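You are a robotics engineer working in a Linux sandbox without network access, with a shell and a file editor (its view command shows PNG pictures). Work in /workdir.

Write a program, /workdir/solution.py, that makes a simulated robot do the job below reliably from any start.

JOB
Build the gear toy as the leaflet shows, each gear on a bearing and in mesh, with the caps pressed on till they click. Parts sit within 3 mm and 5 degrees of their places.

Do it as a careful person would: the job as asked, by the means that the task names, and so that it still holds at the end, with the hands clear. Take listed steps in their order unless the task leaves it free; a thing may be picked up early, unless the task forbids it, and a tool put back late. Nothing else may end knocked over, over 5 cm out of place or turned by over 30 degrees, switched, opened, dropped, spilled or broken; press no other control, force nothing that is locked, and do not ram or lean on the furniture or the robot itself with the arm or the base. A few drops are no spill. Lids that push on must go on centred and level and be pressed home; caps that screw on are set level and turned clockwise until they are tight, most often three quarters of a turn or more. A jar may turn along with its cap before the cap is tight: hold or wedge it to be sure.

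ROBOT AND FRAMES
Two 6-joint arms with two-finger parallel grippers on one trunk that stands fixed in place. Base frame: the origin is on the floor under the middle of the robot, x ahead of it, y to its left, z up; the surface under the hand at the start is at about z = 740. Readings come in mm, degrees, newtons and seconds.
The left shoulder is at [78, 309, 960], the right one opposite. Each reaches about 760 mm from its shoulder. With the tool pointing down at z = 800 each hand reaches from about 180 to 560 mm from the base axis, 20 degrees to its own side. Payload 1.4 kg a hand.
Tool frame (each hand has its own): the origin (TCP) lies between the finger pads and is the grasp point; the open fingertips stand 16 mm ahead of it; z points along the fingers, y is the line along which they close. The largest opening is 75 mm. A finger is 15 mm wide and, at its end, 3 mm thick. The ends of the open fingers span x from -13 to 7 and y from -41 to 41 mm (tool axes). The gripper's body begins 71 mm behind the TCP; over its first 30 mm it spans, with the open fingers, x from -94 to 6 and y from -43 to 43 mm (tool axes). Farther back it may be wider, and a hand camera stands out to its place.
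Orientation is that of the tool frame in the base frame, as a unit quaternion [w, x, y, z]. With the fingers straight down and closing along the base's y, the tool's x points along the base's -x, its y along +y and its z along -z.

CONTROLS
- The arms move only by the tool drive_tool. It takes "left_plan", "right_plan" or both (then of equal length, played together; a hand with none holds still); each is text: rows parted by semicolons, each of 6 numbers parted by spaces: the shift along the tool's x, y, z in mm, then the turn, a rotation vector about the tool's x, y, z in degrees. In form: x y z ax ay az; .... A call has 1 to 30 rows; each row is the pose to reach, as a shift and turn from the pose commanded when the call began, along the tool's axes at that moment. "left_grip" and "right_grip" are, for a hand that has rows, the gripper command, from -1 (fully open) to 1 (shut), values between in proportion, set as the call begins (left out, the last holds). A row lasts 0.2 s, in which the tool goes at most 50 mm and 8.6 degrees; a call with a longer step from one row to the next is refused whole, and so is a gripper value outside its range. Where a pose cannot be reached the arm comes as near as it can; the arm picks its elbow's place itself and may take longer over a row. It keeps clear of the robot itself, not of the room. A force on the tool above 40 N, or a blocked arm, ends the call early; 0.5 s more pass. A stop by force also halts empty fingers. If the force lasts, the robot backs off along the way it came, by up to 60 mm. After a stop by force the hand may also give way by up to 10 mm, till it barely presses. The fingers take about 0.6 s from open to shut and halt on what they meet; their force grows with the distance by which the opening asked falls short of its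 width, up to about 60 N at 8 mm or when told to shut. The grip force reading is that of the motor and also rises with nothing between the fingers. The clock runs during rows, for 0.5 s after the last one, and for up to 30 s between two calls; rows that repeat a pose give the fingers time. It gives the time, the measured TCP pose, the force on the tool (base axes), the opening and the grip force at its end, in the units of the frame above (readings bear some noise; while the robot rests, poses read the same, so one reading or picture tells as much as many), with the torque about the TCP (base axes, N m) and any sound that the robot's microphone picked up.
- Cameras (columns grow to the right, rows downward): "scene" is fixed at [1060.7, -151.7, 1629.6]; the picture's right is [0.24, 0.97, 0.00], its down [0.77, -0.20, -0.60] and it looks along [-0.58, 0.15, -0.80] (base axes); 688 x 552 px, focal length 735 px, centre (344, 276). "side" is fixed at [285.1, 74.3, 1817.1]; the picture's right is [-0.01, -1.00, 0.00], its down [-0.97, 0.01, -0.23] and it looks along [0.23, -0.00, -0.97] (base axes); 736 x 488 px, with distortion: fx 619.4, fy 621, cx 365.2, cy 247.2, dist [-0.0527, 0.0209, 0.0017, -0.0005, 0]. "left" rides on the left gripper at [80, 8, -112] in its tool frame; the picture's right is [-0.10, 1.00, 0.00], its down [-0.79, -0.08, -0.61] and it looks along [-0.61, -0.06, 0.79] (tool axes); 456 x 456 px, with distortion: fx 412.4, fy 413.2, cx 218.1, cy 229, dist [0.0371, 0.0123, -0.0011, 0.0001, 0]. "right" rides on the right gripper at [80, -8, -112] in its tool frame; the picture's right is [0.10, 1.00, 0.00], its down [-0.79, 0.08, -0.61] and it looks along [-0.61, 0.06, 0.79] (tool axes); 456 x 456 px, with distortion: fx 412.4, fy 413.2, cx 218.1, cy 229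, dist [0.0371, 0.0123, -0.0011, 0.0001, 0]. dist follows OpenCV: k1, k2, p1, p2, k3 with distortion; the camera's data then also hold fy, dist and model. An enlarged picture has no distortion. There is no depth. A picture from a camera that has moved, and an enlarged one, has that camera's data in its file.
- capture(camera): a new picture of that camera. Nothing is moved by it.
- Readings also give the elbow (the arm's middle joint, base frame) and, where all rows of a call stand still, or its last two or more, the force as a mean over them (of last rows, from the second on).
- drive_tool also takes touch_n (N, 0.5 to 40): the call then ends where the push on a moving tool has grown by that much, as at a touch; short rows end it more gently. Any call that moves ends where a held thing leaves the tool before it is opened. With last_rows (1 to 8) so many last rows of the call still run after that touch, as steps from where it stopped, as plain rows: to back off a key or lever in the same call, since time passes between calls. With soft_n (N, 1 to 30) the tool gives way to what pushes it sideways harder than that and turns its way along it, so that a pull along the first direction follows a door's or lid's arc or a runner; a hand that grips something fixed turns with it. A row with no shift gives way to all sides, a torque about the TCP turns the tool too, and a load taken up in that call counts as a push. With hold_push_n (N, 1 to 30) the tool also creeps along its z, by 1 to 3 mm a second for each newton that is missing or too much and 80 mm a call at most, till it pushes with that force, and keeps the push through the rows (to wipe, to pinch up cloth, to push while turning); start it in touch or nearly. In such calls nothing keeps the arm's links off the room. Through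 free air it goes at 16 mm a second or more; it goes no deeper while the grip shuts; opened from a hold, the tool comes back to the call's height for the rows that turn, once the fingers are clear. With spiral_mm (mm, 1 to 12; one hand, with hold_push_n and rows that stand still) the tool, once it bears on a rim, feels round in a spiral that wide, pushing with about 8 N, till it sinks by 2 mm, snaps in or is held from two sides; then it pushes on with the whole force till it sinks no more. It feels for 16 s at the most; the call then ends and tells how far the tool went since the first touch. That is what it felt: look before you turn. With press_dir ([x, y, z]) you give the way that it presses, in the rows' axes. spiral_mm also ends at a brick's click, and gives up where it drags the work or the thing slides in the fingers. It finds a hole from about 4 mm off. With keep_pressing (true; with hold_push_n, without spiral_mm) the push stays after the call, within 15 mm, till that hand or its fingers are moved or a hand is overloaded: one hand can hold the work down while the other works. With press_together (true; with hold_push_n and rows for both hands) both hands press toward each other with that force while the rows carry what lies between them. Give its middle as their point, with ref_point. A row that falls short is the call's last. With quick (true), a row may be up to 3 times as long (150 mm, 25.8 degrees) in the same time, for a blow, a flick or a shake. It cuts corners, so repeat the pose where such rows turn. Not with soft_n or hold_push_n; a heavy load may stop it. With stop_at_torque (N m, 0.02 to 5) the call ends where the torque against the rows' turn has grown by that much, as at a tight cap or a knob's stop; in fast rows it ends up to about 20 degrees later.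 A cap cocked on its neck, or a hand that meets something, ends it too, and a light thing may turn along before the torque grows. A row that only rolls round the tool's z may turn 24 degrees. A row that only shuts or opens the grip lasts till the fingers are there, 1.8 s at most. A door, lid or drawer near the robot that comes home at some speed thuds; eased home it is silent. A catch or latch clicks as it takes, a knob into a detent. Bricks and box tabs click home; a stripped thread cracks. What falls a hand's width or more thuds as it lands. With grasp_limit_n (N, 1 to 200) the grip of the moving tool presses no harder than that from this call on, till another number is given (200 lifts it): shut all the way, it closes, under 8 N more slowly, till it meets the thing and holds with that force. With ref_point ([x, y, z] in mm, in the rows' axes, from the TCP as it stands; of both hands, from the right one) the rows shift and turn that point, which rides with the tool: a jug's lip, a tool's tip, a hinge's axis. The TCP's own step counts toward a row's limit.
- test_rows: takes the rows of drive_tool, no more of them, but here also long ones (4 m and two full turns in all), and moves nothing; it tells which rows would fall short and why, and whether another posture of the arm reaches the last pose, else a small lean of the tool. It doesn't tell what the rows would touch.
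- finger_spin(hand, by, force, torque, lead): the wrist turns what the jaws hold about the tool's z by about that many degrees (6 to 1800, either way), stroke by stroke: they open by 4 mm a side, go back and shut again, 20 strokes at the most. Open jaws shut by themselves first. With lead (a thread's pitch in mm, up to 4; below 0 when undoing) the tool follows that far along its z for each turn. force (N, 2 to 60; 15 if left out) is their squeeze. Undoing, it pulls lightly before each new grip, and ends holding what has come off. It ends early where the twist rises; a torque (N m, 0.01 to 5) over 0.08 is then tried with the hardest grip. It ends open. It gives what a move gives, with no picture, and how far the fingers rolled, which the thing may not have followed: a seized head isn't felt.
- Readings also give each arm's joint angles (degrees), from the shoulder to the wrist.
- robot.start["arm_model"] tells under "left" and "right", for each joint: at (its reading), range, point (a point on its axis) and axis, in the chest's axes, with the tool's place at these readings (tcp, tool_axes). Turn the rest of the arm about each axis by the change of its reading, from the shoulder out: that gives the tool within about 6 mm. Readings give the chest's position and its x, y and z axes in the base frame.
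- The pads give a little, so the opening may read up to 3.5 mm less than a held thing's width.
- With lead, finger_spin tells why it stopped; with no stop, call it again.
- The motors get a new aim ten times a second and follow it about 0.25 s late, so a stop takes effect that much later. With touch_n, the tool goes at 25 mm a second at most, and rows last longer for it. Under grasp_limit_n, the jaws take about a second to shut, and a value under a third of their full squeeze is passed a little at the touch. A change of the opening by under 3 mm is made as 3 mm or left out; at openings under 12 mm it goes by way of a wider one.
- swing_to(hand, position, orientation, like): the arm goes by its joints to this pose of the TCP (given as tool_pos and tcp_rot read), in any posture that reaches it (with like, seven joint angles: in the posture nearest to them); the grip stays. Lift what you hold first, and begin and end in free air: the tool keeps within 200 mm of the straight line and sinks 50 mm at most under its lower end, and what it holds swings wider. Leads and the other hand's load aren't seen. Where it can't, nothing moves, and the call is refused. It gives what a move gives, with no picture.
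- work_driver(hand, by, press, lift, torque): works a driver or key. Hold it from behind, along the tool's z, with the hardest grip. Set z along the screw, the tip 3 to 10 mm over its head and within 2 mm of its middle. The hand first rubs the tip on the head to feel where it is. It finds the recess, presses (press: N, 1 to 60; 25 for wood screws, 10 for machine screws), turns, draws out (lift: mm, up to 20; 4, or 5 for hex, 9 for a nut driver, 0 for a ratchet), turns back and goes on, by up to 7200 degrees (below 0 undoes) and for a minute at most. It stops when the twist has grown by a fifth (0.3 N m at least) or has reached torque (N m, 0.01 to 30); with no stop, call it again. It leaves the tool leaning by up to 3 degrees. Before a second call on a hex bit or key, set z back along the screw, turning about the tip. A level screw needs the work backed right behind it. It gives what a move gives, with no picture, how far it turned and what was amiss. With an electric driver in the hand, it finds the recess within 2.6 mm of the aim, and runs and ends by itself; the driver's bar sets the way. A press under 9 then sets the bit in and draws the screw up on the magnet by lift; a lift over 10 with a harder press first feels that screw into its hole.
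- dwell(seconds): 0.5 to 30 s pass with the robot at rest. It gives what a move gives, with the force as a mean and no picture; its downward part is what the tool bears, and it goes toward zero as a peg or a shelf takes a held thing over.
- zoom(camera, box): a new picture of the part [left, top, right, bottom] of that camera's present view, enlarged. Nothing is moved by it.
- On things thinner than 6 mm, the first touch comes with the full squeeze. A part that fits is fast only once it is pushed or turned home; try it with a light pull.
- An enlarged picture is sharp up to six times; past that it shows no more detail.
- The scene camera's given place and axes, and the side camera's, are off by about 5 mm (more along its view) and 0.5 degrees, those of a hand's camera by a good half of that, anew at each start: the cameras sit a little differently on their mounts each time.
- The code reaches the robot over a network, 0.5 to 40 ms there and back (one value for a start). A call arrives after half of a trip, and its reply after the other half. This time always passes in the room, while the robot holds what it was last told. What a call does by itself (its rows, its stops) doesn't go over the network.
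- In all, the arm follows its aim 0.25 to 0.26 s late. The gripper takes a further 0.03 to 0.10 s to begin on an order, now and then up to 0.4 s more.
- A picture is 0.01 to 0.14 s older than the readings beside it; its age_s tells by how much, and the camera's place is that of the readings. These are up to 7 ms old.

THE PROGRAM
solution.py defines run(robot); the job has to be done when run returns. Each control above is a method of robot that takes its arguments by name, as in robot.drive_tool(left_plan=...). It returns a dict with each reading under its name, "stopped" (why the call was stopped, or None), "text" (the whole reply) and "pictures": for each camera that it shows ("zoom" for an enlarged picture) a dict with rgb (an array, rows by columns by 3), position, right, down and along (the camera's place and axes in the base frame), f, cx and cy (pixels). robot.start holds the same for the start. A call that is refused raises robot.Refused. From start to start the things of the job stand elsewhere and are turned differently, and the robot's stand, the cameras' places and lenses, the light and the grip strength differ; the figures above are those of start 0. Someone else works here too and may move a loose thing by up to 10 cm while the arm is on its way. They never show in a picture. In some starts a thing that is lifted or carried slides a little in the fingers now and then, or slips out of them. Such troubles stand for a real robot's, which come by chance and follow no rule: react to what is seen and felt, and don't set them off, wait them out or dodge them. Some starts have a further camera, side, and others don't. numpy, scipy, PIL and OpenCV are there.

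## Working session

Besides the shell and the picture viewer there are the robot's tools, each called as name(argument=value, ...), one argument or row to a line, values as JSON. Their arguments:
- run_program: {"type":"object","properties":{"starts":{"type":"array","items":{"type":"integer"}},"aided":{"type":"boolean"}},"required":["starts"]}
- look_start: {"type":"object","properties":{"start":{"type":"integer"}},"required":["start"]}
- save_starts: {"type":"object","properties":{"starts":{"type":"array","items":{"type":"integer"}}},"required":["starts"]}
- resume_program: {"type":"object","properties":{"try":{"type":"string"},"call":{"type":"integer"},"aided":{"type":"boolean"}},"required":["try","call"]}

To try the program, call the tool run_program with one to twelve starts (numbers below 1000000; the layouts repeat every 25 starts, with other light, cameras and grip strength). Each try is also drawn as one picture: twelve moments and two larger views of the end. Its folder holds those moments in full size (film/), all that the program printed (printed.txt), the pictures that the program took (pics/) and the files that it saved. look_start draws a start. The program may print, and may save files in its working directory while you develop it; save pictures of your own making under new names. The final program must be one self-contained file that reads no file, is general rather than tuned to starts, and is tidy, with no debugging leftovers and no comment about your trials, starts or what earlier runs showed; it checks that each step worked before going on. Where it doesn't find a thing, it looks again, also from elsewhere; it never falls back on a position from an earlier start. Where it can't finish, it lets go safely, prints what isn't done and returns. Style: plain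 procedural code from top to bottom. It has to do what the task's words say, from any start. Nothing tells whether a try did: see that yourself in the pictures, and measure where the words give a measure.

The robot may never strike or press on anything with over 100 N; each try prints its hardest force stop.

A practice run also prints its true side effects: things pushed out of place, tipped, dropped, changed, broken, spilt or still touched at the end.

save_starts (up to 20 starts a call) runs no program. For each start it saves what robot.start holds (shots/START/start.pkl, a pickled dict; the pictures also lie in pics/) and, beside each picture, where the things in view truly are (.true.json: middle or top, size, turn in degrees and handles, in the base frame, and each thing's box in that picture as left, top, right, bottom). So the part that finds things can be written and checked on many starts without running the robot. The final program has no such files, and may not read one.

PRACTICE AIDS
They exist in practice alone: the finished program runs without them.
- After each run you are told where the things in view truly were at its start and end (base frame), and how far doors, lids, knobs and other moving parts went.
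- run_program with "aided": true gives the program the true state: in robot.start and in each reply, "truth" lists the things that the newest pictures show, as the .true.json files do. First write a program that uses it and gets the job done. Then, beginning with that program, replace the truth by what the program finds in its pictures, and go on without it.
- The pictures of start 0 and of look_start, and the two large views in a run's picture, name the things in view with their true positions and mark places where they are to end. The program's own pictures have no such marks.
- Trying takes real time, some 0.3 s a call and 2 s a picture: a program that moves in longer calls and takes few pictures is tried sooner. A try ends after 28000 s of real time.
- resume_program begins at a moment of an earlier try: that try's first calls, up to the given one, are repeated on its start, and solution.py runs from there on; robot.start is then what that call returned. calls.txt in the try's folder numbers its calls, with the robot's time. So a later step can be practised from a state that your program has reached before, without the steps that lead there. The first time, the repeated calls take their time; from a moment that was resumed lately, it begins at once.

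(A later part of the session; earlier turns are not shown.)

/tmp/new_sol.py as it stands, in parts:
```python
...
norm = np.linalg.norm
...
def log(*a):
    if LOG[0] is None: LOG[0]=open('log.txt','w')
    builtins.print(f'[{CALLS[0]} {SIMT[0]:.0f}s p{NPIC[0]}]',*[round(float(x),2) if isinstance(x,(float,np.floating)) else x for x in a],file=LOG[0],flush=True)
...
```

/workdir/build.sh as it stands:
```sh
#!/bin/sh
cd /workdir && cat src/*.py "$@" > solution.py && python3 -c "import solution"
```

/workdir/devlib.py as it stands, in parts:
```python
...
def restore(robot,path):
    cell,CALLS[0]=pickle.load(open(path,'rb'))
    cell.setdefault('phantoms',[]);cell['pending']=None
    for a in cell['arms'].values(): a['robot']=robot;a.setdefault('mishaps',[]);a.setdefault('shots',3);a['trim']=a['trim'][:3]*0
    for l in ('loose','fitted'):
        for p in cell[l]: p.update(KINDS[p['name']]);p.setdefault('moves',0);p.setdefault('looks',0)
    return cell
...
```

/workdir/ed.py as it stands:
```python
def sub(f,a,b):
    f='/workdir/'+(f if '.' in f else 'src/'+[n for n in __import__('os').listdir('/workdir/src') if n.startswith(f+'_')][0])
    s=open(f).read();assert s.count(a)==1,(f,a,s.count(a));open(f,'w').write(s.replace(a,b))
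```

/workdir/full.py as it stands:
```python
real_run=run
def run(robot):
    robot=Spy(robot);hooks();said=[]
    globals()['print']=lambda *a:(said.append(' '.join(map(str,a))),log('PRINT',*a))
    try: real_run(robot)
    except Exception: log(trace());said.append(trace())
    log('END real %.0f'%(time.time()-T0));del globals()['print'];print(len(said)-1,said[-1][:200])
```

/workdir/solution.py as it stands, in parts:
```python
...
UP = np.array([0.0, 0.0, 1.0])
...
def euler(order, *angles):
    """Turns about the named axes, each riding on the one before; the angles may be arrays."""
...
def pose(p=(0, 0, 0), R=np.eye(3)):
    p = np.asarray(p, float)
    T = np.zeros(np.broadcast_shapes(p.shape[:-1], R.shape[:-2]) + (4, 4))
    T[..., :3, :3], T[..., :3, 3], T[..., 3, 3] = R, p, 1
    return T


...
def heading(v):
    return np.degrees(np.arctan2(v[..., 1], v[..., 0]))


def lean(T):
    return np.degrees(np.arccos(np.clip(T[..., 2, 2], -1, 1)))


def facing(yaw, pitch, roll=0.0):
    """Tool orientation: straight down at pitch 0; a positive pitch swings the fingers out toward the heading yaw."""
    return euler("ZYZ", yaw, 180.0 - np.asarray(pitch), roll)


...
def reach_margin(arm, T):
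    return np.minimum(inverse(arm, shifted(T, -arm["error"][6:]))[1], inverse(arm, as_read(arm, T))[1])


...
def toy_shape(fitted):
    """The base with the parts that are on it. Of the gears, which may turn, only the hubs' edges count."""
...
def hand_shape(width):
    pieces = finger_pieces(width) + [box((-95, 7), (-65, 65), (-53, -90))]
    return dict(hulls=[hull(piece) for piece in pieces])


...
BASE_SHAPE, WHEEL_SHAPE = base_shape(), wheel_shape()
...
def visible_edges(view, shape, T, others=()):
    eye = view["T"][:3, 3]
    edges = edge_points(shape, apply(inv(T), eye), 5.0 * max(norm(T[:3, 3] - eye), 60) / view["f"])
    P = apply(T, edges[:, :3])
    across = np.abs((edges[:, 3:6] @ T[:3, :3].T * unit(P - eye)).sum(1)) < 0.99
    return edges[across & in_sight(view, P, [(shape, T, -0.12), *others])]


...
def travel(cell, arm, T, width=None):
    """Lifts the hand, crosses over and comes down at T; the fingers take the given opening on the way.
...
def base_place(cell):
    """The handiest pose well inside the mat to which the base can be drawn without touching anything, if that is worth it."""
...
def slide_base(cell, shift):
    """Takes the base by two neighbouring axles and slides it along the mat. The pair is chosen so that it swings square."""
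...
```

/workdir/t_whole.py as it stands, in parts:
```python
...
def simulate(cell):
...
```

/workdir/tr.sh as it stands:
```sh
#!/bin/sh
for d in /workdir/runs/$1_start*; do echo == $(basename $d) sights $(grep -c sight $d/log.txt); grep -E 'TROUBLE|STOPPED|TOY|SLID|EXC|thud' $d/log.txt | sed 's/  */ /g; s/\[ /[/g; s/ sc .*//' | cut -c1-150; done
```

run_program(
  starts=[212,213,214,215,216,217,218,219,220,221,222,223],
)

```text
start 212: the program ran to its end; ended at 946 s after 876 calls; force stops 0; side effects: none; picture: runs/044_start212/film.png
truly, at the start (base frame, mm): gear toy base middle [540.0, 50.0, 798.0], turned -90.0 degrees; skate bearing middle [550.0, -110.0, 760.0], turned -90.0 degrees; double gear middle [659.0, 111.0, 762.0], turned 30.0 degrees; axle spacer middle [671.0, -29.0, 754.0], turned -173.0 degrees; skate bearing middle [538.0, -155.0, 760.0], turned -90.0 degrees; double gear middle [426.0, 232.0, 762.0], turned 109.0 degrees; axle spacer middle [667.0, -138.0, 760.0], turned -28.0 degrees; skate bearing middle [550.0, -200.0, 760.0], turned -90.0 degrees; double gear middle [634.0, 318.0, 762.0], turned 6.0 degrees; axle spacer middle [592.0, -249.0, 765.0], turned -111.0 degrees; skate bearing middle [538.0, -245.0, 760.0], turned -90.0 degrees; double gear middle [527.0, 390.0, 762.0], turned -115.0 degrees; axle spacer middle [510.0, -278.0, 771.0], turned 83.0 degrees; skate bearing middle [550.0, -290.0, 760.0], turned -90.0 degrees; crank gear middle [398.0, 317.0, 768.0], turned 90.0 degrees; axle cap middle [411.0, -145.0, 756.0], turned -41.0 degrees
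truly, at the end (base frame, mm): gear toy base middle [471.0, 6.0, 798.0], turned -86.0 degrees; skate bearing middle [456.0, 76.0, 771.0], turned -49.0 degrees; double gear middle [456.0, 76.0, 782.0], turned -37.0 degrees; axle spacer middle [479.0, 42.0, 772.0], turned -88.0 degrees; skate bearing middle [479.0, 42.0, 781.0], turned -64.0 degrees; double gear middle [479.0, 42.0, 792.0], turned 74.0 degrees; axle spacer middle [461.0, 5.0, 778.0], turned 54.0 degrees; skate bearing middle [461.0, 5.0, 792.0], turned -79.0 degrees; double gear middle [461.0, 5.0, 803.0], turned -66.0 degrees; axle spacer middle [484.0, -29.0, 783.0], turned -58.0 degrees; skate bearing middle [484.0, -29.0, 803.0], turned -1.0 degrees; double gear middle [484.0, -29.0, 814.0], turned -140.0 degrees; axle spacer middle [465.0, -65.0, 789.0], turned -171.0 degrees; skate bearing middle [466.0, -66.0, 814.0], turned -64.0 degrees; crank gear middle [466.0, -66.0, 831.0], turned -15.0 degrees; axle cap middle [456.0, 76.0, 802.0], turned -22.0 degrees
0 The gear toy is built.

start 213: the program ran to its end; ended at 1160 s after 1081 calls; force stops 0; side effects: none; picture: runs/044_start213/film.png
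truly, at the start (base frame, mm): gear toy base middle [532.0, 110.0, 798.0], turned -90.0 degrees; skate bearing middle [542.0, -50.0, 760.0], turned -90.0 degrees; double gear middle [645.0, 238.0, 762.0], turned 149.0 degrees; axle spacer middle [644.0, -103.0, 754.0], turned -147.0 degrees; skate bearing middle [530.0, -95.0, 760.0], turned -90.0 degrees; double gear middle [386.0, 307.0, 762.0], turned -33.0 degrees; axle spacer middle [675.0, -14.0, 760.0], turned 40.0 degrees; skate bearing middle [542.0, -140.0, 760.0], turned -90.0 degrees; double gear middle [532.0, 350.0, 762.0], turned -16.0 degrees; axle spacer middle [600.0, -202.0, 765.0], turned -157.0 degrees; skate bearing middle [530.0, -185.0, 760.0], turned -90.0 degrees; double gear middle [580.0, 453.0, 762.0], turned -69.0 degrees; axle spacer middle [499.0, -284.0, 748.0], turned 0.0 degrees; skate bearing middle [542.0, -230.0, 760.0], turned -90.0 degrees; crank gear middle [408.0, 462.0, 768.0], turned -126.0 degrees; axle cap middle [416.0, -75.0, 756.0], turned -127.0 degrees
truly, at the end (base frame, mm): gear toy base middle [498.0, 115.0, 798.0], turned -80.0 degrees; skate bearing middle [476.0, 183.0, 771.0], turned -87.0 degrees; double gear middle [476.0, 183.0, 782.0], turned 133.0 degrees; axle spacer middle [502.0, 152.0, 772.0], turned -69.0 degrees; skate bearing middle [502.0, 152.0, 781.0], turned -27.0 degrees; double gear middle [502.0, 151.0, 792.0], turned -27.0 degrees; axle spacer middle [488.0, 113.0, 778.0], turned 89.0 degrees; skate bearing middle [488.0, 113.0, 792.0], turned -38.0 degrees; double gear middle [488.0, 113.0, 803.0], turned 24.0 degrees; axle spacer middle [515.0, 82.0, 783.0], turned -27.0 degrees; skate bearing middle [515.0, 82.0, 803.0], turned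 -63.0 degrees; double gear middle [515.0, 82.0, 814.0], turned -125.0 degrees; axle spacer middle [501.0, 43.0, 789.0], turned 123.0 degrees; skate bearing middle [501.0, 43.0, 814.0], turned -64.0 degrees; crank gear middle [501.0, 43.0, 831.0], turned 151.0 degrees; axle cap middle [502.0, 152.0, 813.0], turned -98.0 degrees
0 The gear toy is built.

start 214: the program ran to its end; ended at 860 s after 863 calls; force stops 0; side effects: none; picture: runs/044_start214/film.png
truly, at the start (base frame, mm): gear toy base middle [540.0, 0.0, 798.0], turned -90.0 degrees; skate bearing middle [550.0, -160.0, 760.0], turned -90.0 degrees; double gear middle [659.0, 145.0, 762.0], turned -110.0 degrees; axle spacer middle [640.0, 82.0, 754.0], turned -74.0 degrees; skate bearing middle [538.0, -205.0, 760.0], turned -90.0 degrees; double gear middle [376.0, 158.0, 759.0], turned -28.0 degrees; axle spacer middle [510.0, -159.0, 760.0], turned 0.0 degrees; skate bearing middle [550.0, -250.0, 760.0], turned -90.0 degrees; double gear middle [540.0, 240.0, 762.0], turned -16.0 degrees; axle spacer middle [688.0, -279.0, 765.0], turned 29.0 degrees; skate bearing middle [538.0, -295.0, 760.0], turned -90.0 degrees; double gear middle [607.0, 351.0, 762.0], turned -154.0 degrees; axle spacer middle [670.0, -379.0, 762.0], turned 149.0 degrees; skate bearing middle [550.0, -340.0, 760.0], turned -90.0 degrees; crank gear middle [414.0, 293.0, 768.0], turned -111.0 degrees; axle cap middle [327.0, -154.0, 747.0], turned 100.0 degrees
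truly, at the end (base frame, mm): gear toy base middle [490.0, 3.0, 798.0], turned -78.0 degrees; skate bearing middle [466.0, 71.0, 771.0], turned -63.0 degrees; double gear middle [466.0, 70.0, 782.0], turned -161.0 degrees; axle spacer middle [493.0, 40.0, 772.0], turned -83.0 degrees; skate bearing middle [493.0, 40.0, 781.0], turned -100.0 degrees; double gear middle [493.0, 40.0, 792.0], turned -70.0 degrees; axle spacer middle [480.0, 1.0, 778.0], turned 37.0 degrees; skate bearing middle [480.0, 1.0, 792.0], turned -76.0 degrees; double gear middle [480.0, 1.0, 803.0], turned -52.0 degrees; axle spacer middle [507.0, -30.0, 783.0], turned 119.0 degrees; skate bearing middle [508.0, -30.0, 803.0], turned -56.0 degrees; double gear middle [508.0, -30.0, 814.0], turned 176.0 degrees; axle spacer middle [495.0, -68.0, 789.0], turned -172.0 degrees; skate bearing middle [495.0, -69.0, 814.0], turned -52.0 degrees; crank gear middle [495.0, -69.0, 831.0], turned 147.0 degrees; axle cap middle [466.0, 71.0, 802.0], turned 128.0 degrees
0 The gear toy is built.

start 215: the program ran to its end; ended at 869 s after 854 calls; force stops 0; side effects: none; picture: runs/044_start215/film.png
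truly, at the start (base frame, mm): gear toy base middle [536.0, 4.0, 798.0], turned -91.0 degrees; skate bearing middle [543.0, -156.0, 760.0], turned -91.0 degrees; double gear middle [614.0, 183.0, 762.0], turned -91.0 degrees; axle spacer middle [622.0, 88.0, 754.0], turned 167.0 degrees; skate bearing middle [530.0, -201.0, 760.0], turned -91.0 degrees; double gear middle [464.0, 185.0, 762.0], turned -54.0 degrees; axle spacer middle [619.0, 20.0, 760.0], turned 161.0 degrees; skate bearing middle [541.0, -246.0, 760.0], turned -91.0 degrees; double gear middle [540.0, 244.0, 762.0], turned -17.0 degrees; axle spacer middle [642.0, -366.0, 765.0], turned -111.0 degrees; skate bearing middle [528.0, -291.0, 760.0], turned -91.0 degrees; double gear middle [583.0, 342.0, 762.0], turned 108.0 degrees; axle spacer middle [496.0, -330.0, 771.0], turned -149.0 degrees; skate bearing middle [539.0, -336.0, 760.0], turned -91.0 degrees; crank gear middle [261.0, 230.0, 759.0], turned 132.0 degrees; axle cap middle [406.0, -155.0, 756.0], turned -171.0 degrees
truly, at the end (base frame, mm): gear toy base middle [476.0, -4.0, 798.0], turned -96.0 degrees; skate bearing middle [474.0, 68.0, 771.0], turned -66.0 degrees; double gear middle [474.0, 67.0, 782.0], turned -97.0 degrees; axle spacer middle [490.0, 30.0, 772.0], turned 145.0 degrees; skate bearing middle [491.0, 30.0, 781.0], turned -34.0 degrees; double gear middle [491.0, 30.0, 792.0], turned -110.0 degrees; axle spacer middle [466.0, -3.0, 778.0], turned 111.0 degrees; skate bearing middle [466.0, -3.0, 792.0], turned -86.0 degrees; double gear middle [466.0, -3.0, 803.0], turned -28.0 degrees; axle spacer middle [482.0, -41.0, 783.0], turned -13.0 degrees; skate bearing middle [483.0, -40.0, 803.0], turned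 -70.0 degrees; double gear middle [483.0, -41.0, 814.0], turned 71.0 degrees; skate bearing middle [459.0, -73.0, 814.0], turned -51.0 degrees; crank gear middle [459.0, -73.0, 831.0], turned 71.0 degrees; axle cap middle [474.0, 68.0, 802.0], turned -147.0 degrees; axle cap middle [490.0, 30.0, 813.0], turned -67.0 degrees
0 The gear toy is built.

start 216: the program ran to its end; ended at 919 s after 909 calls; force stops 0; side effects: none; picture: runs/044_start216/film.png
truly, at the start (base frame, mm): gear toy base middle [540.0, -100.0, 798.0], turned -90.0 degrees; skate bearing middle [550.0, -260.0, 760.0], turned -90.0 degrees; double gear middle [638.0, -104.0, 762.0], turned 161.0 degrees; axle spacer middle [673.0, -208.0, 754.0], turned 93.0 degrees; skate bearing middle [538.0, -305.0, 760.0], turned -90.0 degrees; double gear middle [421.0, 66.0, 762.0], turned 27.0 degrees; axle spacer middle [680.0, -311.0, 760.0], turned -150.0 degrees; skate bearing middle [550.0, -350.0, 760.0], turned -90.0 degrees; double gear middle [504.0, 252.0, 762.0], turned 167.0 degrees; axle spacer middle [505.0, -345.0, 765.0], turned -149.0 degrees; skate bearing middle [538.0, -395.0, 760.0], turned -90.0 degrees; double gear middle [598.0, 234.0, 762.0], turned -99.0 degrees; axle spacer middle [659.0, -364.0, 771.0], turned -129.0 degrees; skate bearing middle [550.0, -440.0, 760.0], turned -90.0 degrees; crank gear middle [366.0, 223.0, 764.0], turned -125.0 degrees; axle cap middle [380.0, -275.0, 747.0], turned -47.0 degrees
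truly, at the end (base frame, mm): gear toy base middle [484.0, -85.0, 798.0], turned -85.0 degrees; skate bearing middle [467.0, -15.0, 771.0], turned -64.0 degrees; double gear middle [468.0, -15.0, 782.0], turned -134.0 degrees; axle spacer middle [491.0, -49.0, 772.0], turned 163.0 degrees; skate bearing middle [491.0, -48.0, 781.0], turned -71.0 degrees; double gear middle [491.0, -48.0, 792.0], turned -43.0 degrees; axle spacer middle [474.0, -86.0, 778.0], turned -69.0 degrees; skate bearing middle [474.0, -86.0, 792.0], turned -47.0 degrees; double gear middle [474.0, -86.0, 803.0], turned 90.0 degrees; axle spacer middle [498.0, -119.0, 783.0], turned -73.0 degrees; skate bearing middle [498.0, -119.0, 803.0], turned -60.0 degrees; double gear middle [498.0, -119.0, 814.0], turned 134.0 degrees; axle spacer middle [480.0, -156.0, 789.0], turned -94.0 degrees; skate bearing middle [480.0, -156.0, 814.0], turned -55.0 degrees; crank gear middle [481.0, -156.0, 831.0], turned -154.0 degrees; axle cap middle [491.0, -48.0, 813.0], turned 26.0 degrees
0 The gear toy is built.

start 217: the program ran to its end; ended at 417 s after 272 calls; force stops 0; side effects: none; picture: runs/044_start217/film.png
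truly, at the start (base frame, mm): gear toy base middle [545.0, 192.0, 798.0], turned -86.0 degrees; skate bearing middle [550.0, -160.0, 760.0], turned -90.0 degrees; double gear middle [660.0, -79.0, 762.0], turned 77.0 degrees; axle spacer middle [633.0, -20.0, 754.0], turned 2.0 degrees; skate bearing middle [538.0, -205.0, 760.0], turned -90.0 degrees; double gear middle [426.0, 200.0, 762.0], turned -59.0 degrees; axle spacer middle [590.0, -173.0, 760.0], turned -46.0 degrees; skate bearing middle [550.0, -250.0, 760.0], turned -90.0 degrees; double gear middle [685.0, 271.0, 762.0], turned -140.0 degrees; axle spacer middle [503.0, -365.0, 765.0], turned -42.0 degrees; skate bearing middle [538.0, -295.0, 760.0], turned -90.0 degrees; double gear middle [571.0, 377.0, 760.0], turned 63.0 degrees; axle spacer middle [676.0, -294.0, 771.0], turned -144.0 degrees; skate bearing middle [550.0, -340.0, 760.0], turned -90.0 degrees; crank gear middle [415.0, 383.0, 765.0], turned -85.0 degrees; axle cap middle [404.0, -182.0, 756.0], turned -50.0 degrees
truly, at the end (base frame, mm): gear toy base middle [543.0, 192.0, 798.0], turned -86.0 degrees; skate bearing middle [550.0, -160.0, 760.0], turned -90.0 degrees; double gear middle [660.0, -79.0, 762.0], turned 77.0 degrees; axle spacer middle [615.0, 66.0, 754.0], turned -3.0 degrees; skate bearing middle [538.0, -205.0, 760.0], turned -90.0 degrees; double gear middle [426.0, 200.0, 762.0], turned -59.0 degrees; axle spacer middle [590.0, -173.0, 760.0], turned -46.0 degrees; skate bearing middle [550.0, -250.0, 760.0], turned -90.0 degrees; double gear middle [685.0, 271.0, 762.0], turned -140.0 degrees; axle spacer middle [503.0, -365.0, 765.0], turned -42.0 degrees; skate bearing middle [538.0, -295.0, 760.0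], turned -90.0 degrees; double gear middle [571.0, 377.0, 760.0], turned 62.0 degrees; axle spacer middle [676.0, -294.0, 771.0], turned -144.0 degrees; skate bearing middle [550.0, -340.0, 760.0], turned -90.0 degrees; crank gear middle [415.0, 383.0, 765.0], turned -86.0 degrees; axle cap middle [404.0, -182.0, 756.0], turned -50.0 degrees
15 Not done: orange spacer on axle 2, yellow spacer on axle 3, green spacer on axle 4, blue spacer on axle 5, bearing on axle 1, bearing on axle 2, bearing on axle 3, bearing on axle 4, bearing on axle 5

start 218: the program ran to its end; ended at 995 s after 968 calls; force stops 0; side effects: none; picture: runs/044_start218/film.png
truly, at the start (base frame, mm): gear toy base middle [540.0, -50.0, 798.0], turned -90.0 degrees; skate bearing middle [550.0, -210.0, 760.0], turned -90.0 degrees; double gear middle [667.0, 79.0, 762.0], turned -97.0 degrees; axle spacer middle [637.0, -85.0, 754.0], turned -133.0 degrees; skate bearing middle [538.0, -255.0, 760.0], turned -90.0 degrees; double gear middle [404.0, 103.0, 762.0], turned 20.0 degrees; axle spacer middle [503.0, -238.0, 760.0], turned -120.0 degrees; skate bearing middle [550.0, -300.0, 760.0], turned -90.0 degrees; double gear middle [700.0, 265.0, 760.0], turned -88.0 degrees; axle spacer middle [678.0, -298.0, 765.0], turned -11.0 degrees; skate bearing middle [538.0, -345.0, 760.0], turned -90.0 degrees; double gear middle [557.0, 308.0, 762.0], turned -18.0 degrees; axle spacer middle [622.0, -349.0, 771.0], turned 56.0 degrees; skate bearing middle [550.0, -390.0, 760.0], turned -90.0 degrees; crank gear middle [443.0, 330.0, 766.0], turned -168.0 degrees; axle cap middle [423.0, -209.0, 756.0], turned 37.0 degrees
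truly, at the end (base frame, mm): gear toy base middle [468.0, -54.0, 798.0], turned -103.0 degrees; skate bearing middle [474.0, 18.0, 770.0], turned -81.0 degrees; double gear middle [474.0, 18.0, 781.0], turned -152.0 degrees; axle spacer middle [486.0, -22.0, 772.0], turned -109.0 degrees; skate bearing middle [486.0, -22.0, 781.0], turned -71.0 degrees; double gear middle [486.0, -21.0, 792.0], turned 37.0 degrees; axle spacer middle [457.0, -52.0, 778.0], turned -15.0 degrees; skate bearing middle [458.0, -52.0, 792.0], turned -43.0 degrees; double gear middle [458.0, -51.0, 803.0], turned 173.0 degrees; axle spacer middle [470.0, -91.0, 783.0], turned 62.0 degrees; skate bearing middle [470.0, -91.0, 803.0], turned -50.0 degrees; double gear middle [470.0, -91.0, 814.0], turned -77.0 degrees; axle spacer middle [442.0, -121.0, 789.0], turned 100.0 degrees; skate bearing middle [442.0, -121.0, 814.0], turned -51.0 degrees; crank gear middle [442.0, -120.0, 831.0], turned 30.0 degrees; axle cap middle [474.0, 18.0, 802.0], turned 67.0 degrees
1 The gear toy is built.

start 219: the program ran to its end; ended at 983 s after 901 calls; force stops 0; side effects: none; picture: runs/044_start219/film.png
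truly, at the start (base frame, mm): gear toy base middle [540.0, 0.0, 798.0], turned -90.0 degrees; skate bearing middle [550.0, -160.0, 760.0], turned -90.0 degrees; double gear middle [649.0, 163.0, 762.0], turned -60.0 degrees; axle spacer middle [676.0, -62.0, 754.0], turned -17.0 degrees; skate bearing middle [538.0, -205.0, 760.0], turned -90.0 degrees; double gear middle [386.0, 203.0, 761.0], turned 48.0 degrees; axle spacer middle [627.0, 1.0, 760.0], turned 162.0 degrees; skate bearing middle [550.0, -250.0, 760.0], turned -90.0 degrees; double gear middle [548.0, 325.0, 762.0], turned 92.0 degrees; axle spacer middle [623.0, -283.0, 765.0], turned -30.0 degrees; skate bearing middle [538.0, -295.0, 760.0], turned -90.0 degrees; double gear middle [689.0, 345.0, 762.0], turned 123.0 degrees; axle spacer middle [656.0, -326.0, 771.0], turned 28.0 degrees; skate bearing middle [550.0, -340.0, 760.0], turned -90.0 degrees; crank gear middle [409.0, 339.0, 768.0], turned 119.0 degrees; axle cap middle [318.0, -104.0, 747.0], turned -64.0 degrees
truly, at the end (base frame, mm): gear toy base middle [484.0, -3.0, 798.0], turned -83.0 degrees; skate bearing middle [465.0, 66.0, 771.0], turned -61.0 degrees; double gear middle [465.0, 66.0, 782.0], turned -83.0 degrees; axle spacer middle [489.0, 34.0, 772.0], turned -8.0 degrees; skate bearing middle [489.0, 34.0, 781.0], turned -66.0 degrees; double gear middle [489.0, 34.0, 792.0], turned 67.0 degrees; axle spacer middle [473.0, -4.0, 778.0], turned 103.0 degrees; skate bearing middle [474.0, -4.0, 792.0], turned -68.0 degrees; double gear middle [474.0, -4.0, 803.0], turned 42.0 degrees; axle spacer middle [498.0, -37.0, 783.0], turned -52.0 degrees; skate bearing middle [499.0, -37.0, 803.0], turned -60.0 degrees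; double gear middle [499.0, -37.0, 814.0], turned 77.0 degrees; axle spacer middle [482.0, -75.0, 789.0], turned 111.0 degrees; skate bearing middle [483.0, -75.0, 814.0], turned -50.0 degrees; crank gear middle [483.0, -75.0, 831.0], turned 136.0 degrees; axle cap middle [489.0, 34.0, 813.0], turned -43.0 degrees
0 The gear toy is built.

start 220: the program ran to its end; ended at 859 s after 874 calls; force stops 0; side effects: none; picture: runs/044_start220/film.png
truly, at the start (base frame, mm): gear toy base middle [540.0, 100.0, 798.0], turned -90.0 degrees; skate bearing middle [550.0, -60.0, 760.0], turned -90.0 degrees; double gear middle [651.0, 310.0, 762.0], turned -102.0 degrees; axle spacer middle [657.0, 90.0, 754.0], turned -54.0 degrees; skate bearing middle [538.0, -105.0, 760.0], turned -90.0 degrees; double gear middle [357.0, 295.0, 753.0], turned 85.0 degrees; axle spacer middle [611.0, 115.0, 760.0], turned -176.0 degrees; skate bearing middle [550.0, -150.0, 760.0], turned -90.0 degrees; double gear middle [507.0, 402.0, 762.0], turned -110.0 degrees; axle spacer middle [491.0, -85.0, 765.0], turned 139.0 degrees; skate bearing middle [538.0, -195.0, 760.0], turned -90.0 degrees; double gear middle [663.0, 453.0, 762.0], turned 75.0 degrees; axle spacer middle [580.0, -196.0, 771.0], turned -122.0 degrees; skate bearing middle [550.0, -240.0, 760.0], turned -90.0 degrees; crank gear middle [407.0, 430.0, 768.0], turned 157.0 degrees; axle cap middle [410.0, -75.0, 756.0], turned -98.0 degrees
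truly, at the end (base frame, mm): gear toy base middle [469.0, 63.0, 798.0], turned -82.0 degrees; skate bearing middle [449.0, 132.0, 771.0], turned -29.0 degrees; double gear middle [449.0, 132.0, 782.0], turned -131.0 degrees; axle spacer middle [474.0, 99.0, 772.0], turned -58.0 degrees; skate bearing middle [474.0, 100.0, 782.0], turned -63.0 degrees; double gear middle [474.0, 99.0, 793.0], turned 74.0 degrees; axle spacer middle [459.0, 61.0, 778.0], turned 80.0 degrees; skate bearing middle [459.0, 61.0, 792.0], turned -66.0 degrees; double gear middle [459.0, 61.0, 803.0], turned -171.0 degrees; axle spacer middle [484.0, 29.0, 783.0], turned 141.0 degrees; skate bearing middle [484.0, 29.0, 803.0], turned -97.0 degrees; double gear middle [485.0, 29.0, 814.0], turned 11.0 degrees; axle spacer middle [469.0, -9.0, 789.0], turned -90.0 degrees; skate bearing middle [469.0, -9.0, 814.0], turned -66.0 degrees; crank gear middle [470.0, -9.0, 831.0], turned 152.0 degrees; axle cap middle [448.0, 132.0, 802.0], turned -73.0 degrees
0 The gear toy is built.

start 221: the program ran to its end; ended at 889 s after 893 calls; force stops 0; side effects: none; picture: runs/044_start221/film.png
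truly, at the start (base frame, mm): gear toy base middle [540.0, -50.0, 798.0], turned -90.0 degrees; skate bearing middle [550.0, -210.0, 760.0], turned -90.0 degrees; double gear middle [615.0, 130.0, 762.0], turned -90.0 degrees; axle spacer middle [507.0, -212.0, 754.0], turned -52.0 degrees; skate bearing middle [538.0, -255.0, 760.0], turned -90.0 degrees; double gear middle [370.0, 131.0, 758.0], turned 137.0 degrees; axle spacer middle [640.0, -149.0, 760.0], turned -123.0 degrees; skate bearing middle [550.0, -300.0, 760.0], turned -90.0 degrees; double gear middle [540.0, 190.0, 762.0], turned -16.0 degrees; axle spacer middle [708.0, -385.0, 748.0], turned -81.0 degrees; skate bearing middle [538.0, -345.0, 760.0], turned -90.0 degrees; double gear middle [674.0, 234.0, 762.0], turned -54.0 degrees; axle spacer middle [698.0, -333.0, 762.0], turned -26.0 degrees; skate bearing middle [550.0, -390.0, 760.0], turned -90.0 degrees; crank gear middle [433.0, 304.0, 768.0], turned 21.0 degrees; axle cap middle [440.0, -201.0, 756.0], turned 44.0 degrees
truly, at the end (base frame, mm): gear toy base middle [469.0, -5.0, 798.0], turned -92.0 degrees; skate bearing middle [461.0, 67.0, 770.0], turned -69.0 degrees; double gear middle [461.0, 66.0, 781.0], turned -108.0 degrees; axle spacer middle [480.0, 30.0, 772.0], turned -10.0 degrees; skate bearing middle [481.0, 30.0, 781.0], turned -63.0 degrees; double gear middle [481.0, 30.0, 792.0], turned 115.0 degrees; axle spacer middle [459.0, -5.0, 778.0], turned -102.0 degrees; skate bearing middle [459.0, -4.0, 792.0], turned -39.0 degrees; double gear middle [459.0, -5.0, 803.0], turned -74.0 degrees; axle spacer middle [478.0, -40.0, 783.0], turned -20.0 degrees; skate bearing middle [479.0, -40.0, 803.0], turned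 -17.0 degrees; double gear middle [479.0, -41.0, 814.0], turned -81.0 degrees; axle spacer middle [457.0, -75.0, 789.0], turned 41.0 degrees; skate bearing middle [457.0, -75.0, 814.0], turned -51.0 degrees; crank gear middle [457.0, -76.0, 831.0], turned -49.0 degrees; axle cap middle [461.0, 67.0, 802.0], turned 73.0 degrees
0 The gear toy is built.

start 222: the program ran to its end; ended at 917 s after 907 calls; force stops 0; side effects: none; picture: runs/044_start222/film.png
truly, at the start (base frame, mm): gear toy base middle [625.0, -9.0, 798.0], turned 82.0 degrees; skate bearing middle [550.0, -160.0, 760.0], turned -90.0 degrees; double gear middle [580.0, 174.0, 762.0], turned 78.0 degrees; axle spacer middle [688.0, -156.0, 754.0], turned -116.0 degrees; skate bearing middle [538.0, -205.0, 760.0], turned -90.0 degrees; double gear middle [449.0, 214.0, 762.0], turned 1.0 degrees; axle spacer middle [647.0, -208.0, 760.0], turned 127.0 degrees; skate bearing middle [550.0, -250.0, 760.0], turned -90.0 degrees; double gear middle [522.0, 310.0, 762.0], turned -78.0 degrees; axle spacer middle [491.0, -131.0, 765.0], turned -40.0 degrees; skate bearing middle [538.0, -295.0, 760.0], turned -90.0 degrees; double gear middle [665.0, 315.0, 762.0], turned 143.0 degrees; axle spacer middle [689.0, -343.0, 771.0], turned 71.0 degrees; skate bearing middle [550.0, -340.0, 760.0], turned -90.0 degrees; crank gear middle [367.0, 296.0, 764.0], turned -103.0 degrees; axle cap middle [473.0, -250.0, 756.0], turned 92.0 degrees
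truly, at the end (base frame, mm): gear toy base middle [487.0, 5.0, 798.0], turned 79.0 degrees; skate bearing middle [483.0, -66.0, 770.0], turned -76.0 degrees; double gear middle [483.0, -66.0, 781.0], turned 62.0 degrees; axle spacer middle [470.0, -27.0, 772.0], turned -41.0 degrees; skate bearing middle [470.0, -27.0, 781.0], turned -41.0 degrees; double gear middle [469.0, -27.0, 792.0], turned -42.0 degrees; axle spacer middle [497.0, 3.0, 778.0], turned 146.0 degrees; skate bearing middle [497.0, 3.0, 792.0], turned -77.0 degrees; double gear middle [497.0, 3.0, 803.0], turned -148.0 degrees; axle spacer middle [484.0, 42.0, 783.0], turned -6.0 degrees; skate bearing middle [484.0, 42.0, 803.0], turned -48.0 degrees; double gear middle [484.0, 42.0, 814.0], turned 118.0 degrees; axle spacer middle [511.0, 73.0, 789.0], turned -164.0 degrees; skate bearing middle [511.0, 73.0, 815.0], turned -52.0 degrees; crank gear middle [511.0, 73.0, 832.0], turned 156.0 degrees; axle cap middle [470.0, -27.0, 813.0], turned 116.0 degrees
0 The gear toy is built.

start 223: the program ran to its end; ended at 929 s after 890 calls; force stops 0; side effects: none; picture: runs/044_start223/film.png
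truly, at the start (base frame, mm): gear toy base middle [540.0, 0.0, 798.0], turned -90.0 degrees; skate bearing middle [550.0, -160.0, 760.0], turned -90.0 degrees; double gear middle [639.0, 134.0, 762.0], turned 79.0 degrees; axle spacer middle [625.0, -205.0, 754.0], turned 102.0 degrees; skate bearing middle [538.0, -205.0, 760.0], turned -90.0 degrees; double gear middle [399.0, 189.0, 762.0], turned -89.0 degrees; axle spacer middle [627.0, 63.0, 760.0], turned 157.0 degrees; skate bearing middle [550.0, -250.0, 760.0], turned -90.0 degrees; double gear middle [540.0, 240.0, 762.0], turned -16.0 degrees; axle spacer middle [680.0, -312.0, 765.0], turned -66.0 degrees; skate bearing middle [538.0, -295.0, 760.0], turned -90.0 degrees; double gear middle [657.0, 287.0, 762.0], turned 142.0 degrees; axle spacer middle [602.0, -339.0, 771.0], turned 101.0 degrees; skate bearing middle [550.0, -340.0, 760.0], turned -90.0 degrees; crank gear middle [471.0, 383.0, 765.0], turned -150.0 degrees; axle cap middle [426.0, -205.0, 756.0], turned 87.0 degrees
truly, at the end (base frame, mm): gear toy base middle [469.0, 6.0, 798.0], turned -90.0 degrees; skate bearing middle [459.0, 77.0, 771.0], turned -90.0 degrees; double gear middle [459.0, 77.0, 782.0], turned 41.0 degrees; axle spacer middle [479.0, 41.0, 772.0], turned 131.0 degrees; skate bearing middle [479.0, 41.0, 781.0], turned -54.0 degrees; double gear middle [480.0, 41.0, 792.0], turned -98.0 degrees; axle spacer middle [459.0, 6.0, 778.0], turned 66.0 degrees; skate bearing middle [459.0, 6.0, 792.0], turned -64.0 degrees; double gear middle [459.0, 6.0, 803.0], turned -25.0 degrees; axle spacer middle [479.0, -30.0, 783.0], turned 44.0 degrees; skate bearing middle [479.0, -30.0, 803.0], turned -61.0 degrees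; double gear middle [479.0, -29.0, 814.0], turned 79.0 degrees; axle spacer middle [458.0, -65.0, 789.0], turned 130.0 degrees; skate bearing middle [458.0, -65.0, 814.0], turned -51.0 degrees; crank gear middle [458.0, -65.0, 831.0], turned 143.0 degrees; axle cap middle [479.0, 41.0, 813.0], turned 109.0 degrees
0 The gear toy is built.
```

```bash
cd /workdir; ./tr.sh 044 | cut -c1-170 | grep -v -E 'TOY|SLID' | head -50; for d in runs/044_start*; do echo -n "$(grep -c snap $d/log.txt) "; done
```

```text
== 044_start212 sights 63
== 044_start213 sights 72
== 044_start214 sights 71
== 044_start215 sights 64
== 044_start216 sights 68
== 044_start217 sights 0
[186 231s p63] TROUBLE the orange spacer is not where it was at advance > pick > come_over
[192 245s p63] TROUBLE the right arm did not get where it was sent (74 mm short) at recover > find_toy > travel > move
[198 259s p63] TROUBLE the right arm did not get where it was sent (61 mm short) at recover > find_toy > travel > move
[204 273s p63] TROUBLE the right arm did not get where it was sent (62 mm short) at recover > find_toy > travel > move
[211 287s p63] TROUBLE the right arm did not get where it was sent (100 mm short) at recover > find_toy > travel > move
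[216 296s p63] TROUBLE the right arm did not get where it was sent (63 mm short) at recover > find_toy > travel > move
[224 315s p63] TROUBLE the right arm did not get where it was sent (63 mm short) at recover > find_toy > travel > move
[230 330s p63] TROUBLE the right arm did not get where it was sent (61 mm short) at recover > find_toy > travel > move
[236 344s p63] TROUBLE the right arm did not get where it was sent (57 mm short) at recover > find_toy > travel > move
[244 363s p63] TROUBLE the right arm did not get where it was sent (64 mm short) at recover > find_toy > travel > move
[251 377s p63] TROUBLE the right arm did not get where it was sent (100 mm short) at recover > find_toy > travel > move
[257 386s p63] TROUBLE the right arm did not get where it was sent (101 mm short) at recover > find_toy > travel > move
[262 395s p63] TROUBLE the right arm did not get where it was sent (67 mm short) at recover > find_toy > travel > move
[270 411s p63] TROUBLE the right arm did not get where it was sent (13 mm short) at recover > find_toy > travel > move
== 044_start218 sights 74
[728 761s p231] STOPPED stopped in row 5 (right hand): the held thing left the tool; the commanded pose is now the measured one
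[728 761s p231] TROUBLE the right arm did not get where it was sent (stopped in row 5 (right hand): the held thing left the tool; the commanded pose i
== 044_start219 sights 68
== 044_start220 sights 69
== 044_start221 sights 74
== 044_start222 sights 74
== 044_start223 sights 66
5 5 5 5 5 0 5 5 5 5 5 5 
```

```bash
cd /workdir; grep -v -E 'identify' runs/044_start217/log.txt | sed 's/  */ /g; s/\[ /[/g' | cut -c1-190 | head -60
```

```text
[82 114s p24] CAL [0.4 0.1 -0.4 3.3 -3.3 -4.1 -0.5 5.1 -3.3] [-0.4 0. -0.7 2.6 0.7 4. 0.5 -5.1 -2.4] 740.9 res [2.8 2.1 2. 1.8 1.6] [9, 11]
[117 140s p52] SURVEY missing [] 
 blue spacer [659.7 -299.9 772. ] lean 0 m 0.92 
 green spacer [488.3 -370.4 766.5] lean 1 m 0.89 
 cap [330.4 -270.9 747.9] lean 0 m 0.80 
 cap [411.7 -340.7 757. ] lean 0 m 0.78 
 cap [447.4 -333.7 757. ] lean 0 m 0.72 
 cap [441.7 -194.2 757. ] lean 0 m 0.74 
 bearing [534.6 -345.7 761.5] lean 1 m 0.91 
 bearing [522. -212.1 761.5] lean 0 m 0.94 
 bearing [533.6 -167.7 761.5] lean 0 m 0.91 
 bearing [522.4 -301.1 761.5] lean 0 m 0.91 
 yellow spacer [578.1 -178.3 760.9] lean 0 m 0.90 
 cap [392.7 -186.8 757. ] lean 0 m 0.81 
 bearing [538.4 -254.8 761.4] lean 0 m 0.94 
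 red gear [647. -81. 762.9] lean 0 m 0.80 
 orange spacer [620.8 -22.3 755.4] lean 0 m 0.86 
 orange gear [417.3 196.3 763.1] lean 0 m 0.86 
 yellow gear [676.2 266. 763. ] lean 0 m 0.90 
 blue gear [407.6 377.9 760.5] lean 14 m 0.93 
 green gear [562. 375.5 761.2] lean 15 m 0.84
[117 140s p52] CHECKPOINT 0 real 224
[117 140s p52] BASE [536.4 188.6 749.9] -86.75 goal [516.4 178.6 749.9] mat [530. -2. 749.9]
[130 158s p54] TOY [536.8 190.2 749.9] -86.47 sc 0.12 0.99
[130 158s p54] SLID [-20. -10. 0.]
[130 158s p54] BASE [536.8 190.2 749.9] -86.47 goal [516.8 180.2 749.9] mat [530. -2. 749.9]
[143 174s p56] TOY [536. 190.2 749.9] -86.31 sc 0.12 0.00
[143 174s p56] SLID [-20. -10. 0.]
[143 174s p56] BASE [536. 190.2 749.9] -86.31 goal [516. 180.2 749.9] mat [530. -2. 749.9]
[156 190s p58] TOY [535.9 190.7 749.9] -86.12 sc 0.09 0.00
[156 190s p58] SLID [-20. -10. 0.]
[156 190s p58] BASE [535.9 190.7 749.9] -86.12 goal [515.9 180.7 749.9] mat [530. -2. 749.9]
[169 205s p60] TOY [535.9 190.1 749.9] -86.11 sc 0.70 0.00
[169 205s p60] SLID [-20. -10. 0.]
[169 205s p60] BASE [535.9 190.1 749.9] -86.11 goal [515.9 180.1 749.9] mat [530. -2. 749.9]
[182 221s p62] TOY [535.5 190.3 749.9] -85.85 sc 0.68 0.00
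[182 221s p62] SLID [-20. -10. 0.]
[182 221s p62] PLAN orange spacer [620.8 -22.3 755.4] lean 0 m 0.86 right [614.8 -24.8 768.7] yaw 23 pitch 40 goal (0, 180) cpu 0.3
[186 231s p63] look 0.0 from plan [-1.9 -10.8 17.2] lean 3 
[186 231s p63] TROUBLE the orange spacer is not where it was at advance > pick > come_over
[186 231s p63] PRINT Trying again: the orange spacer is not where it was
[192 245s p63] TROUBLE the right arm did not get where it was sent (74 mm short) at recover > find_toy > travel > move
[192 245s p63] PRINT Trying again: the right arm did not get where it was sent (74 mm short)
[198 259s p63] TROUBLE the right arm did not get where it was sent (61 mm short) at recover > find_toy > travel > move
[198 259s p63] PRINT Trying again: the right arm did not get where it was sent (61 mm short)
[204 273s p63] TROUBLE the right arm did not get where it was sent (62 mm short) at recover > find_toy > travel > move
[204 273s p63] PRINT Trying again: the right arm did not get where it was sent (62 mm short)
[211 287s p63] TROUBLE the right arm did not get where it was sent (100 mm short) at recover > find_toy > travel > move
[211 287s p63] PRINT Trying again: the right arm did not get where it was sent (100 mm short)
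[216 296s p63] TROUBLE the right arm did not get where it was sent (63 mm short) at recover > find_toy > travel > move
[216 296s p63] PRINT Trying again: the right arm did not get where it was sent (63 mm short)
[224 315s p63] TROUBLE the right arm did not get where it was sent (63 mm short) at recover > find_toy > travel > move
[224 315s p63] PRINT Trying again: the right arm did not get where it was sent (63 mm short)
[230 330s p63] TROUBLE the right arm did not get where it was sent (61 mm short) at recover > find_toy > travel > move
[230 330s p63] PRINT Trying again: the right arm did not get where it was sent (61 mm short)
[236 344s p63] TROUBLE the right arm did not get where it was sent (57 mm short) at recover > find_toy > travel > move
[236 344s p63] PRINT Trying again: the right arm did not get where it was sent (57 mm short)
[244 363s p63] TROUBLE the right arm did not get where it was sent (64 mm short) at recover > find_toy > travel > move
[244 363s p63] PRINT Trying again: the right arm did not get where it was sent (64 mm short)
[251 377s p63] TROUBLE the right arm did not get where it was sent (100 mm short) at recover > find_toy > travel > move
```

```bash
cd /workdir; python3 - <<'EOF'
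import re,glob,numpy as np
num=r'-?\d+\.?\d*'
out=[]
for f in sorted(glob.glob('runs/044_*/log.txt')+glob.glob('runs/039_*/log.txt')):
    b=None;row=[]
    for l in open(f):
        if ' BASE ' in l: b=np.array(re.findall(num,l.split('BASE')[1])[:2],float)
        if ' TOY ' in l: t=np.array(re.findall(num,l.split('TOY')[1])[:2],float)
        if ' SLID ' in l:
            s=np.array(re.findall(num,l.split('SLID')[1])[:2],float);row.append('%.0f>%.0f'%(np.linalg.norm(s),(t-b)@s/np.linalg.norm(s)))
    print(f[5:17],*row)
EOF
cat src/k_base.py | sed -n 1,28p
```

```text
039_start101 45>39 45>45
039_start103 45>43 45>45
039_start109 40>42 40>31
039_start113 40>43 40>38
039_start116 40>31 41>39
039_start117 22>4
044_start212 47>42 45>41
044_start213 40>33 36>-0 36>1 36>1 36>1
044_start214 40>30 32>21
044_start215 40>27 41>39
044_start216 40>21 51>39
044_start217 22>-1 22>1 22>-0 22>0 22>0
044_start218 40>37 40>36
044_start219 40>30 32>30
044_start220 45>44 45>40
044_start221 47>42 45>42
044_start222 50>48 51>44 51>48
044_start223 40>38 40>36
# ---------------------------------------------------------------- finding the base again and drawing it nearer

def levelled(cell, T):
    return pose(np.r_[T[:2, 3], cell["table"] + MAT_THICKNESS], euler("Z", heading(T[:3, 0])))


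def find_toy(cell, arm):
    """Looks from above for the base, which may have been shifted or turned."""
    start, shape = cell["base"], toy_shape(cell["fitted"])
    guesses = start @ pose(R=euler("Z", np.arange(-40, 41, 5)))
    for back, aside in ((130, 40), (190, 90), (80, 120), (150, -20)):
        place = max(start[0, 3] - back, 260), start[1, 3] + arm["side"] * aside, cell["table"] + 240
        poses = pose(place, facing(0, np.arange(5, 50, 5)))
        travel(cell, arm, poses[np.argmax(reach_margin(arm, poses) > 6)])
        view = picture(arm)
        fits = [fit_base_from_afar(view, near, reach, shape, held_blockers(arm))
                for near, reach in (([start], 12), (guesses, 120))]
        T, score, _ = max(fits, key=lambda fit: fit[1])
        if score > 0.45 and lean(T) < 10:
            cell["base"] = levelled(cell, T)
            return
    raise Trouble("the base is not to be seen")


def base_place(cell):
    """The handiest pose well inside the mat to which the base can be drawn without touching anything, if that is worth it."""
    start = cell["base"]
    places = start[:3, 3] + [(-back, aside, 0) for back in range(0, 200, 10) for aside in range(-140, 141, 10)
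```

```bash
cd /workdir; sed -n 118,131p runs/044_start217/calls.txt | cut -c1-200; grep -E 'BASE|TOY|SLID' runs/044_start213/log.txt | sed 's/  */ /g' | head -7 | cut -c1-130
```

```text
118 144.1 s drive_tool
119 144.1 s zoom
120 145.7 s drive_tool
121 147.0 s drive_tool
122 148.7 s drive_tool
123 150.2 s drive_tool
124 151.2 s drive_tool
125 152.3 s drive_tool
126 153.4 s drive_tool
127 154.3 s drive_tool
128 156.0 s drive_tool
129 157.8 s drive_tool
130 157.8 s zoom
131 160.1 s drive_tool
[109 131s p50] BASE [529.8 115.5 749.3] -89.25 goal [449.8 115.5 749.3] mat [528. 116. 749.3]
[124 152s p52] TOY [496.3 121.4 749.3] -79.48 sc 0.73 0.99
[124 152s p52] SLID [-40. 0. 0.]
[124 152s p52] BASE [496.3 121.4 749.3] -79.48 goal [466.3 101.4 749.3] mat [528. 116. 749.3]
[138 170s p54] TOY [496.5 121.4 749.3] -79.46 sc 0.09 0.00
[138 170s p54] SLID [-30. -20. 0.]
[138 170s p54] BASE [496.5 121.4 749.3] -79.46 goal [466.5 101.4 749.3] mat [528. 116. 749.3]
```

```bash
cd /workdir; cat > e3.py <<'EOF'
from ed import sub
sub('k','''def find_toy(cell, arm):
    """Looks from above for the base, which may have been shifted or turned."""
    start, shape = cell["base"], toy_shape(cell["fitted"])
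    guesses = start @ pose(R=euler("Z", np.arange(-40, 41, 5)))
    for back, aside in ((130, 40), (190, 90), (80, 120), (150, -20)):
        place = max(start[0, 3] - back, 260), start[1, 3] + arm["side"] * aside, cell["table"] + 240
        poses = pose(place, facing(0, np.arange(5, 50, 5)))
        travel(cell, arm, poses[np.argmax(reach_margin(arm, poses) > 6)])
''','''def viewpoints(cell, arm):
    """Poses that look down on the base, straight from the robot or, where that is out of reach, along the arm."""
    P, found = cell["base"][:3, 3], []
    toward = heading(P - arm["foot"])
    for back, aside in ((130, 40), (190, 90), (80, 120), (150, -20)):
        poses = []
        for yaw, farther in [(0, 0)] + [(toward, farther) for farther in range(0, 241, 40)]:
            x, y, _ = P + euler("Z", yaw) @ (-back - farther, arm["side"] * aside, 0)
            poses.append(pose((max(x, 260), y, cell["table"] + 240), facing(yaw, np.arange(5, 20, 5))))
        poses = np.concatenate(poses)
        found += list(poses[reach_margin(arm, poses) > 6][:1])
    return found


def find_toy(cell, arm):
    """Looks from above for the base, which may have been shifted or turned."""
    start, shape = cell["base"], toy_shape(cell["fitted"])
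    guesses = start @ pose(R=euler("Z", np.arange(-40, 41, 5)))
    for T in viewpoints(cell, arm):
        travel(cell, arm, T)
''')
sub('k','''    for _ in range(5):
        shift = (base_place(cell) - cell["base"])[:3, 3]
        if shift.any():
            slide_base(cell, shift / np.ceil(norm(shift) / 55))
''','''    for _ in range(5):
        start = cell["base"]
        shift = (base_place(cell) - start)[:3, 3]
        if shift.any():
            slide_base(cell, shift / np.ceil(norm(shift) / 55))
        if norm((cell["base"] - start)[:3, 3]) < 3:
            break
''')
EOF
python3 e3.py; ./build.sh devlib.py; cat > t_vp.py <<'EOF'
from solution import *
c=restore(None,'runs/044_start217/cp_0.pkl')
for x in(440,540,630):
  for y in(-250,-100,0,100,200,300):
    c['base']=pose((x,y,750),euler('Z',-90));row=[]
    for arm in c['arms'].values():
        o=[]
        for T in viewpoints(c,arm):
            v=dict(arm['lens'],rgb=np.zeros((456,456,3)),T=T@arm['mount'],blockers=[(hand_shape(30),T,.5)])
            n=len(visible_edges(v,BASE_SHAPE,c['base']))/len(visible_edges(dict(v,blockers=[],rgb=np.zeros((4560,4560,1)),centre=v['centre']+2000),BASE_SHAPE,c['base']))
            o.append('%3.0f/%2.0f/%.1f'%(heading(np.cross(T[:3,1],UP)),180-lean(T),n))
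        row.append(' '.join(o))
    print(x,y,' | '.join(row))
EOF
python3 t_vp.py
```

```text
440 -250   0/ 5/0.8   0/ 5/0.8   0/ 5/0.9   0/ 5/0.8 | -55/15/0.8 -55/15/0.7 -55/15/0.8 -55/15/0.8
440 -100   0/ 5/0.8   0/ 5/0.8   0/ 5/0.9   0/ 5/0.8 |   0/15/1.0   0/ 5/0.8   0/10/0.8 -46/10/0.9
440 0   0/ 5/0.8   0/ 5/0.8   0/ 5/0.9   0/10/0.9 |   0/ 5/0.8   0/ 5/0.8   0/ 5/0.8   0/10/0.9
440 100   0/15/1.0   0/ 5/0.8   0/10/0.8  46/10/0.9 |   0/ 5/0.8   0/ 5/0.8   0/ 5/0.8   0/ 5/0.8
440 200  53/15/0.9  53/15/0.8  53/15/0.9  53/15/0.9 |   0/ 5/0.8   0/ 5/0.8   0/ 5/0.8   0/ 5/0.8
440 300  58/15/0.7  58/15/0.6  58/15/0.5  58/15/0.8 |   0/ 5/0.8   0/ 5/0.8   0/ 5/0.8   0/ 5/0.8
540 -250   0/ 5/0.8   0/ 5/0.7   0/10/0.8   0/ 5/0.8 | -49/15/0.6 -49/15/0.6 -49/15/0.6 -49/15/0.8
540 -100   0/ 5/0.8   0/ 5/0.7   0/10/0.8   0/10/0.9 | -40/15/0.8   0/10/0.9 -40/15/1.0 -40/10/0.8
540 0   0/15/1.0   0/ 5/0.7   0/15/0.8  32/10/0.9 |   0/15/1.0   0/ 5/0.7   0/15/0.8 -32/10/0.9
540 100  40/15/0.9   0/15/0.9  40/15/0.9  40/10/0.8 |   0/ 5/0.8   0/ 5/0.7   0/10/0.8   0/10/0.9
540 200  46/15/0.7  46/10/0.5  46/15/0.7  46/15/0.9 |   0/ 5/0.8   0/ 5/0.7   0/10/0.8   0/ 5/0.8
540 300  51/15/0.6  51/15/0.4  51/15/0.4  51/15/0.7 |   0/ 5/0.8   0/ 5/0.7   0/10/0.8   0/ 5/0.8
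630 -250   0/15/1.0   0/ 5/0.7   5/10/0.9   0/10/0.9 | -44/15/0.6 -44/15/0.4 -44/15/0.7
630 -100   0/15/1.0   0/10/0.8  19/15/1.0  19/15/0.9 | -35/15/0.7 -35/10/0.5 -35/10/0.5 -35/15/0.8
630 0  28/15/0.8   0/15/0.9  28/15/0.9  28/15/0.9 | -28/10/0.7   0/15/0.9 -28/15/1.0 -28/15/0.9
630 100  35/15/0.7  35/15/0.7  35/15/0.6  35/15/0.8 |   0/15/1.0   0/10/0.9 -19/15/1.0 -19/15/0.9
630 200  41/15/0.6  41/15/0.5  41/15/0.4  41/15/0.7 |   0/15/1.0   0/ 5/0.7 -10/15/0.9   0/15/0.9
630 300  46/15/0.6  46/15/0.4  46/15/0.6 |   0/15/1.0   0/ 5/0.7  -0/15/0.8   0/10/0.9
```

```bash
cd /workdir; python3 - <<'EOF'
from t_whole import *
c=restore(None,'runs/044_start217/cp_0.pkl');print(simulate(c))
EOF
./build.sh devlib.py full.py
```

```text
(34, 0, 25.4, [])
```

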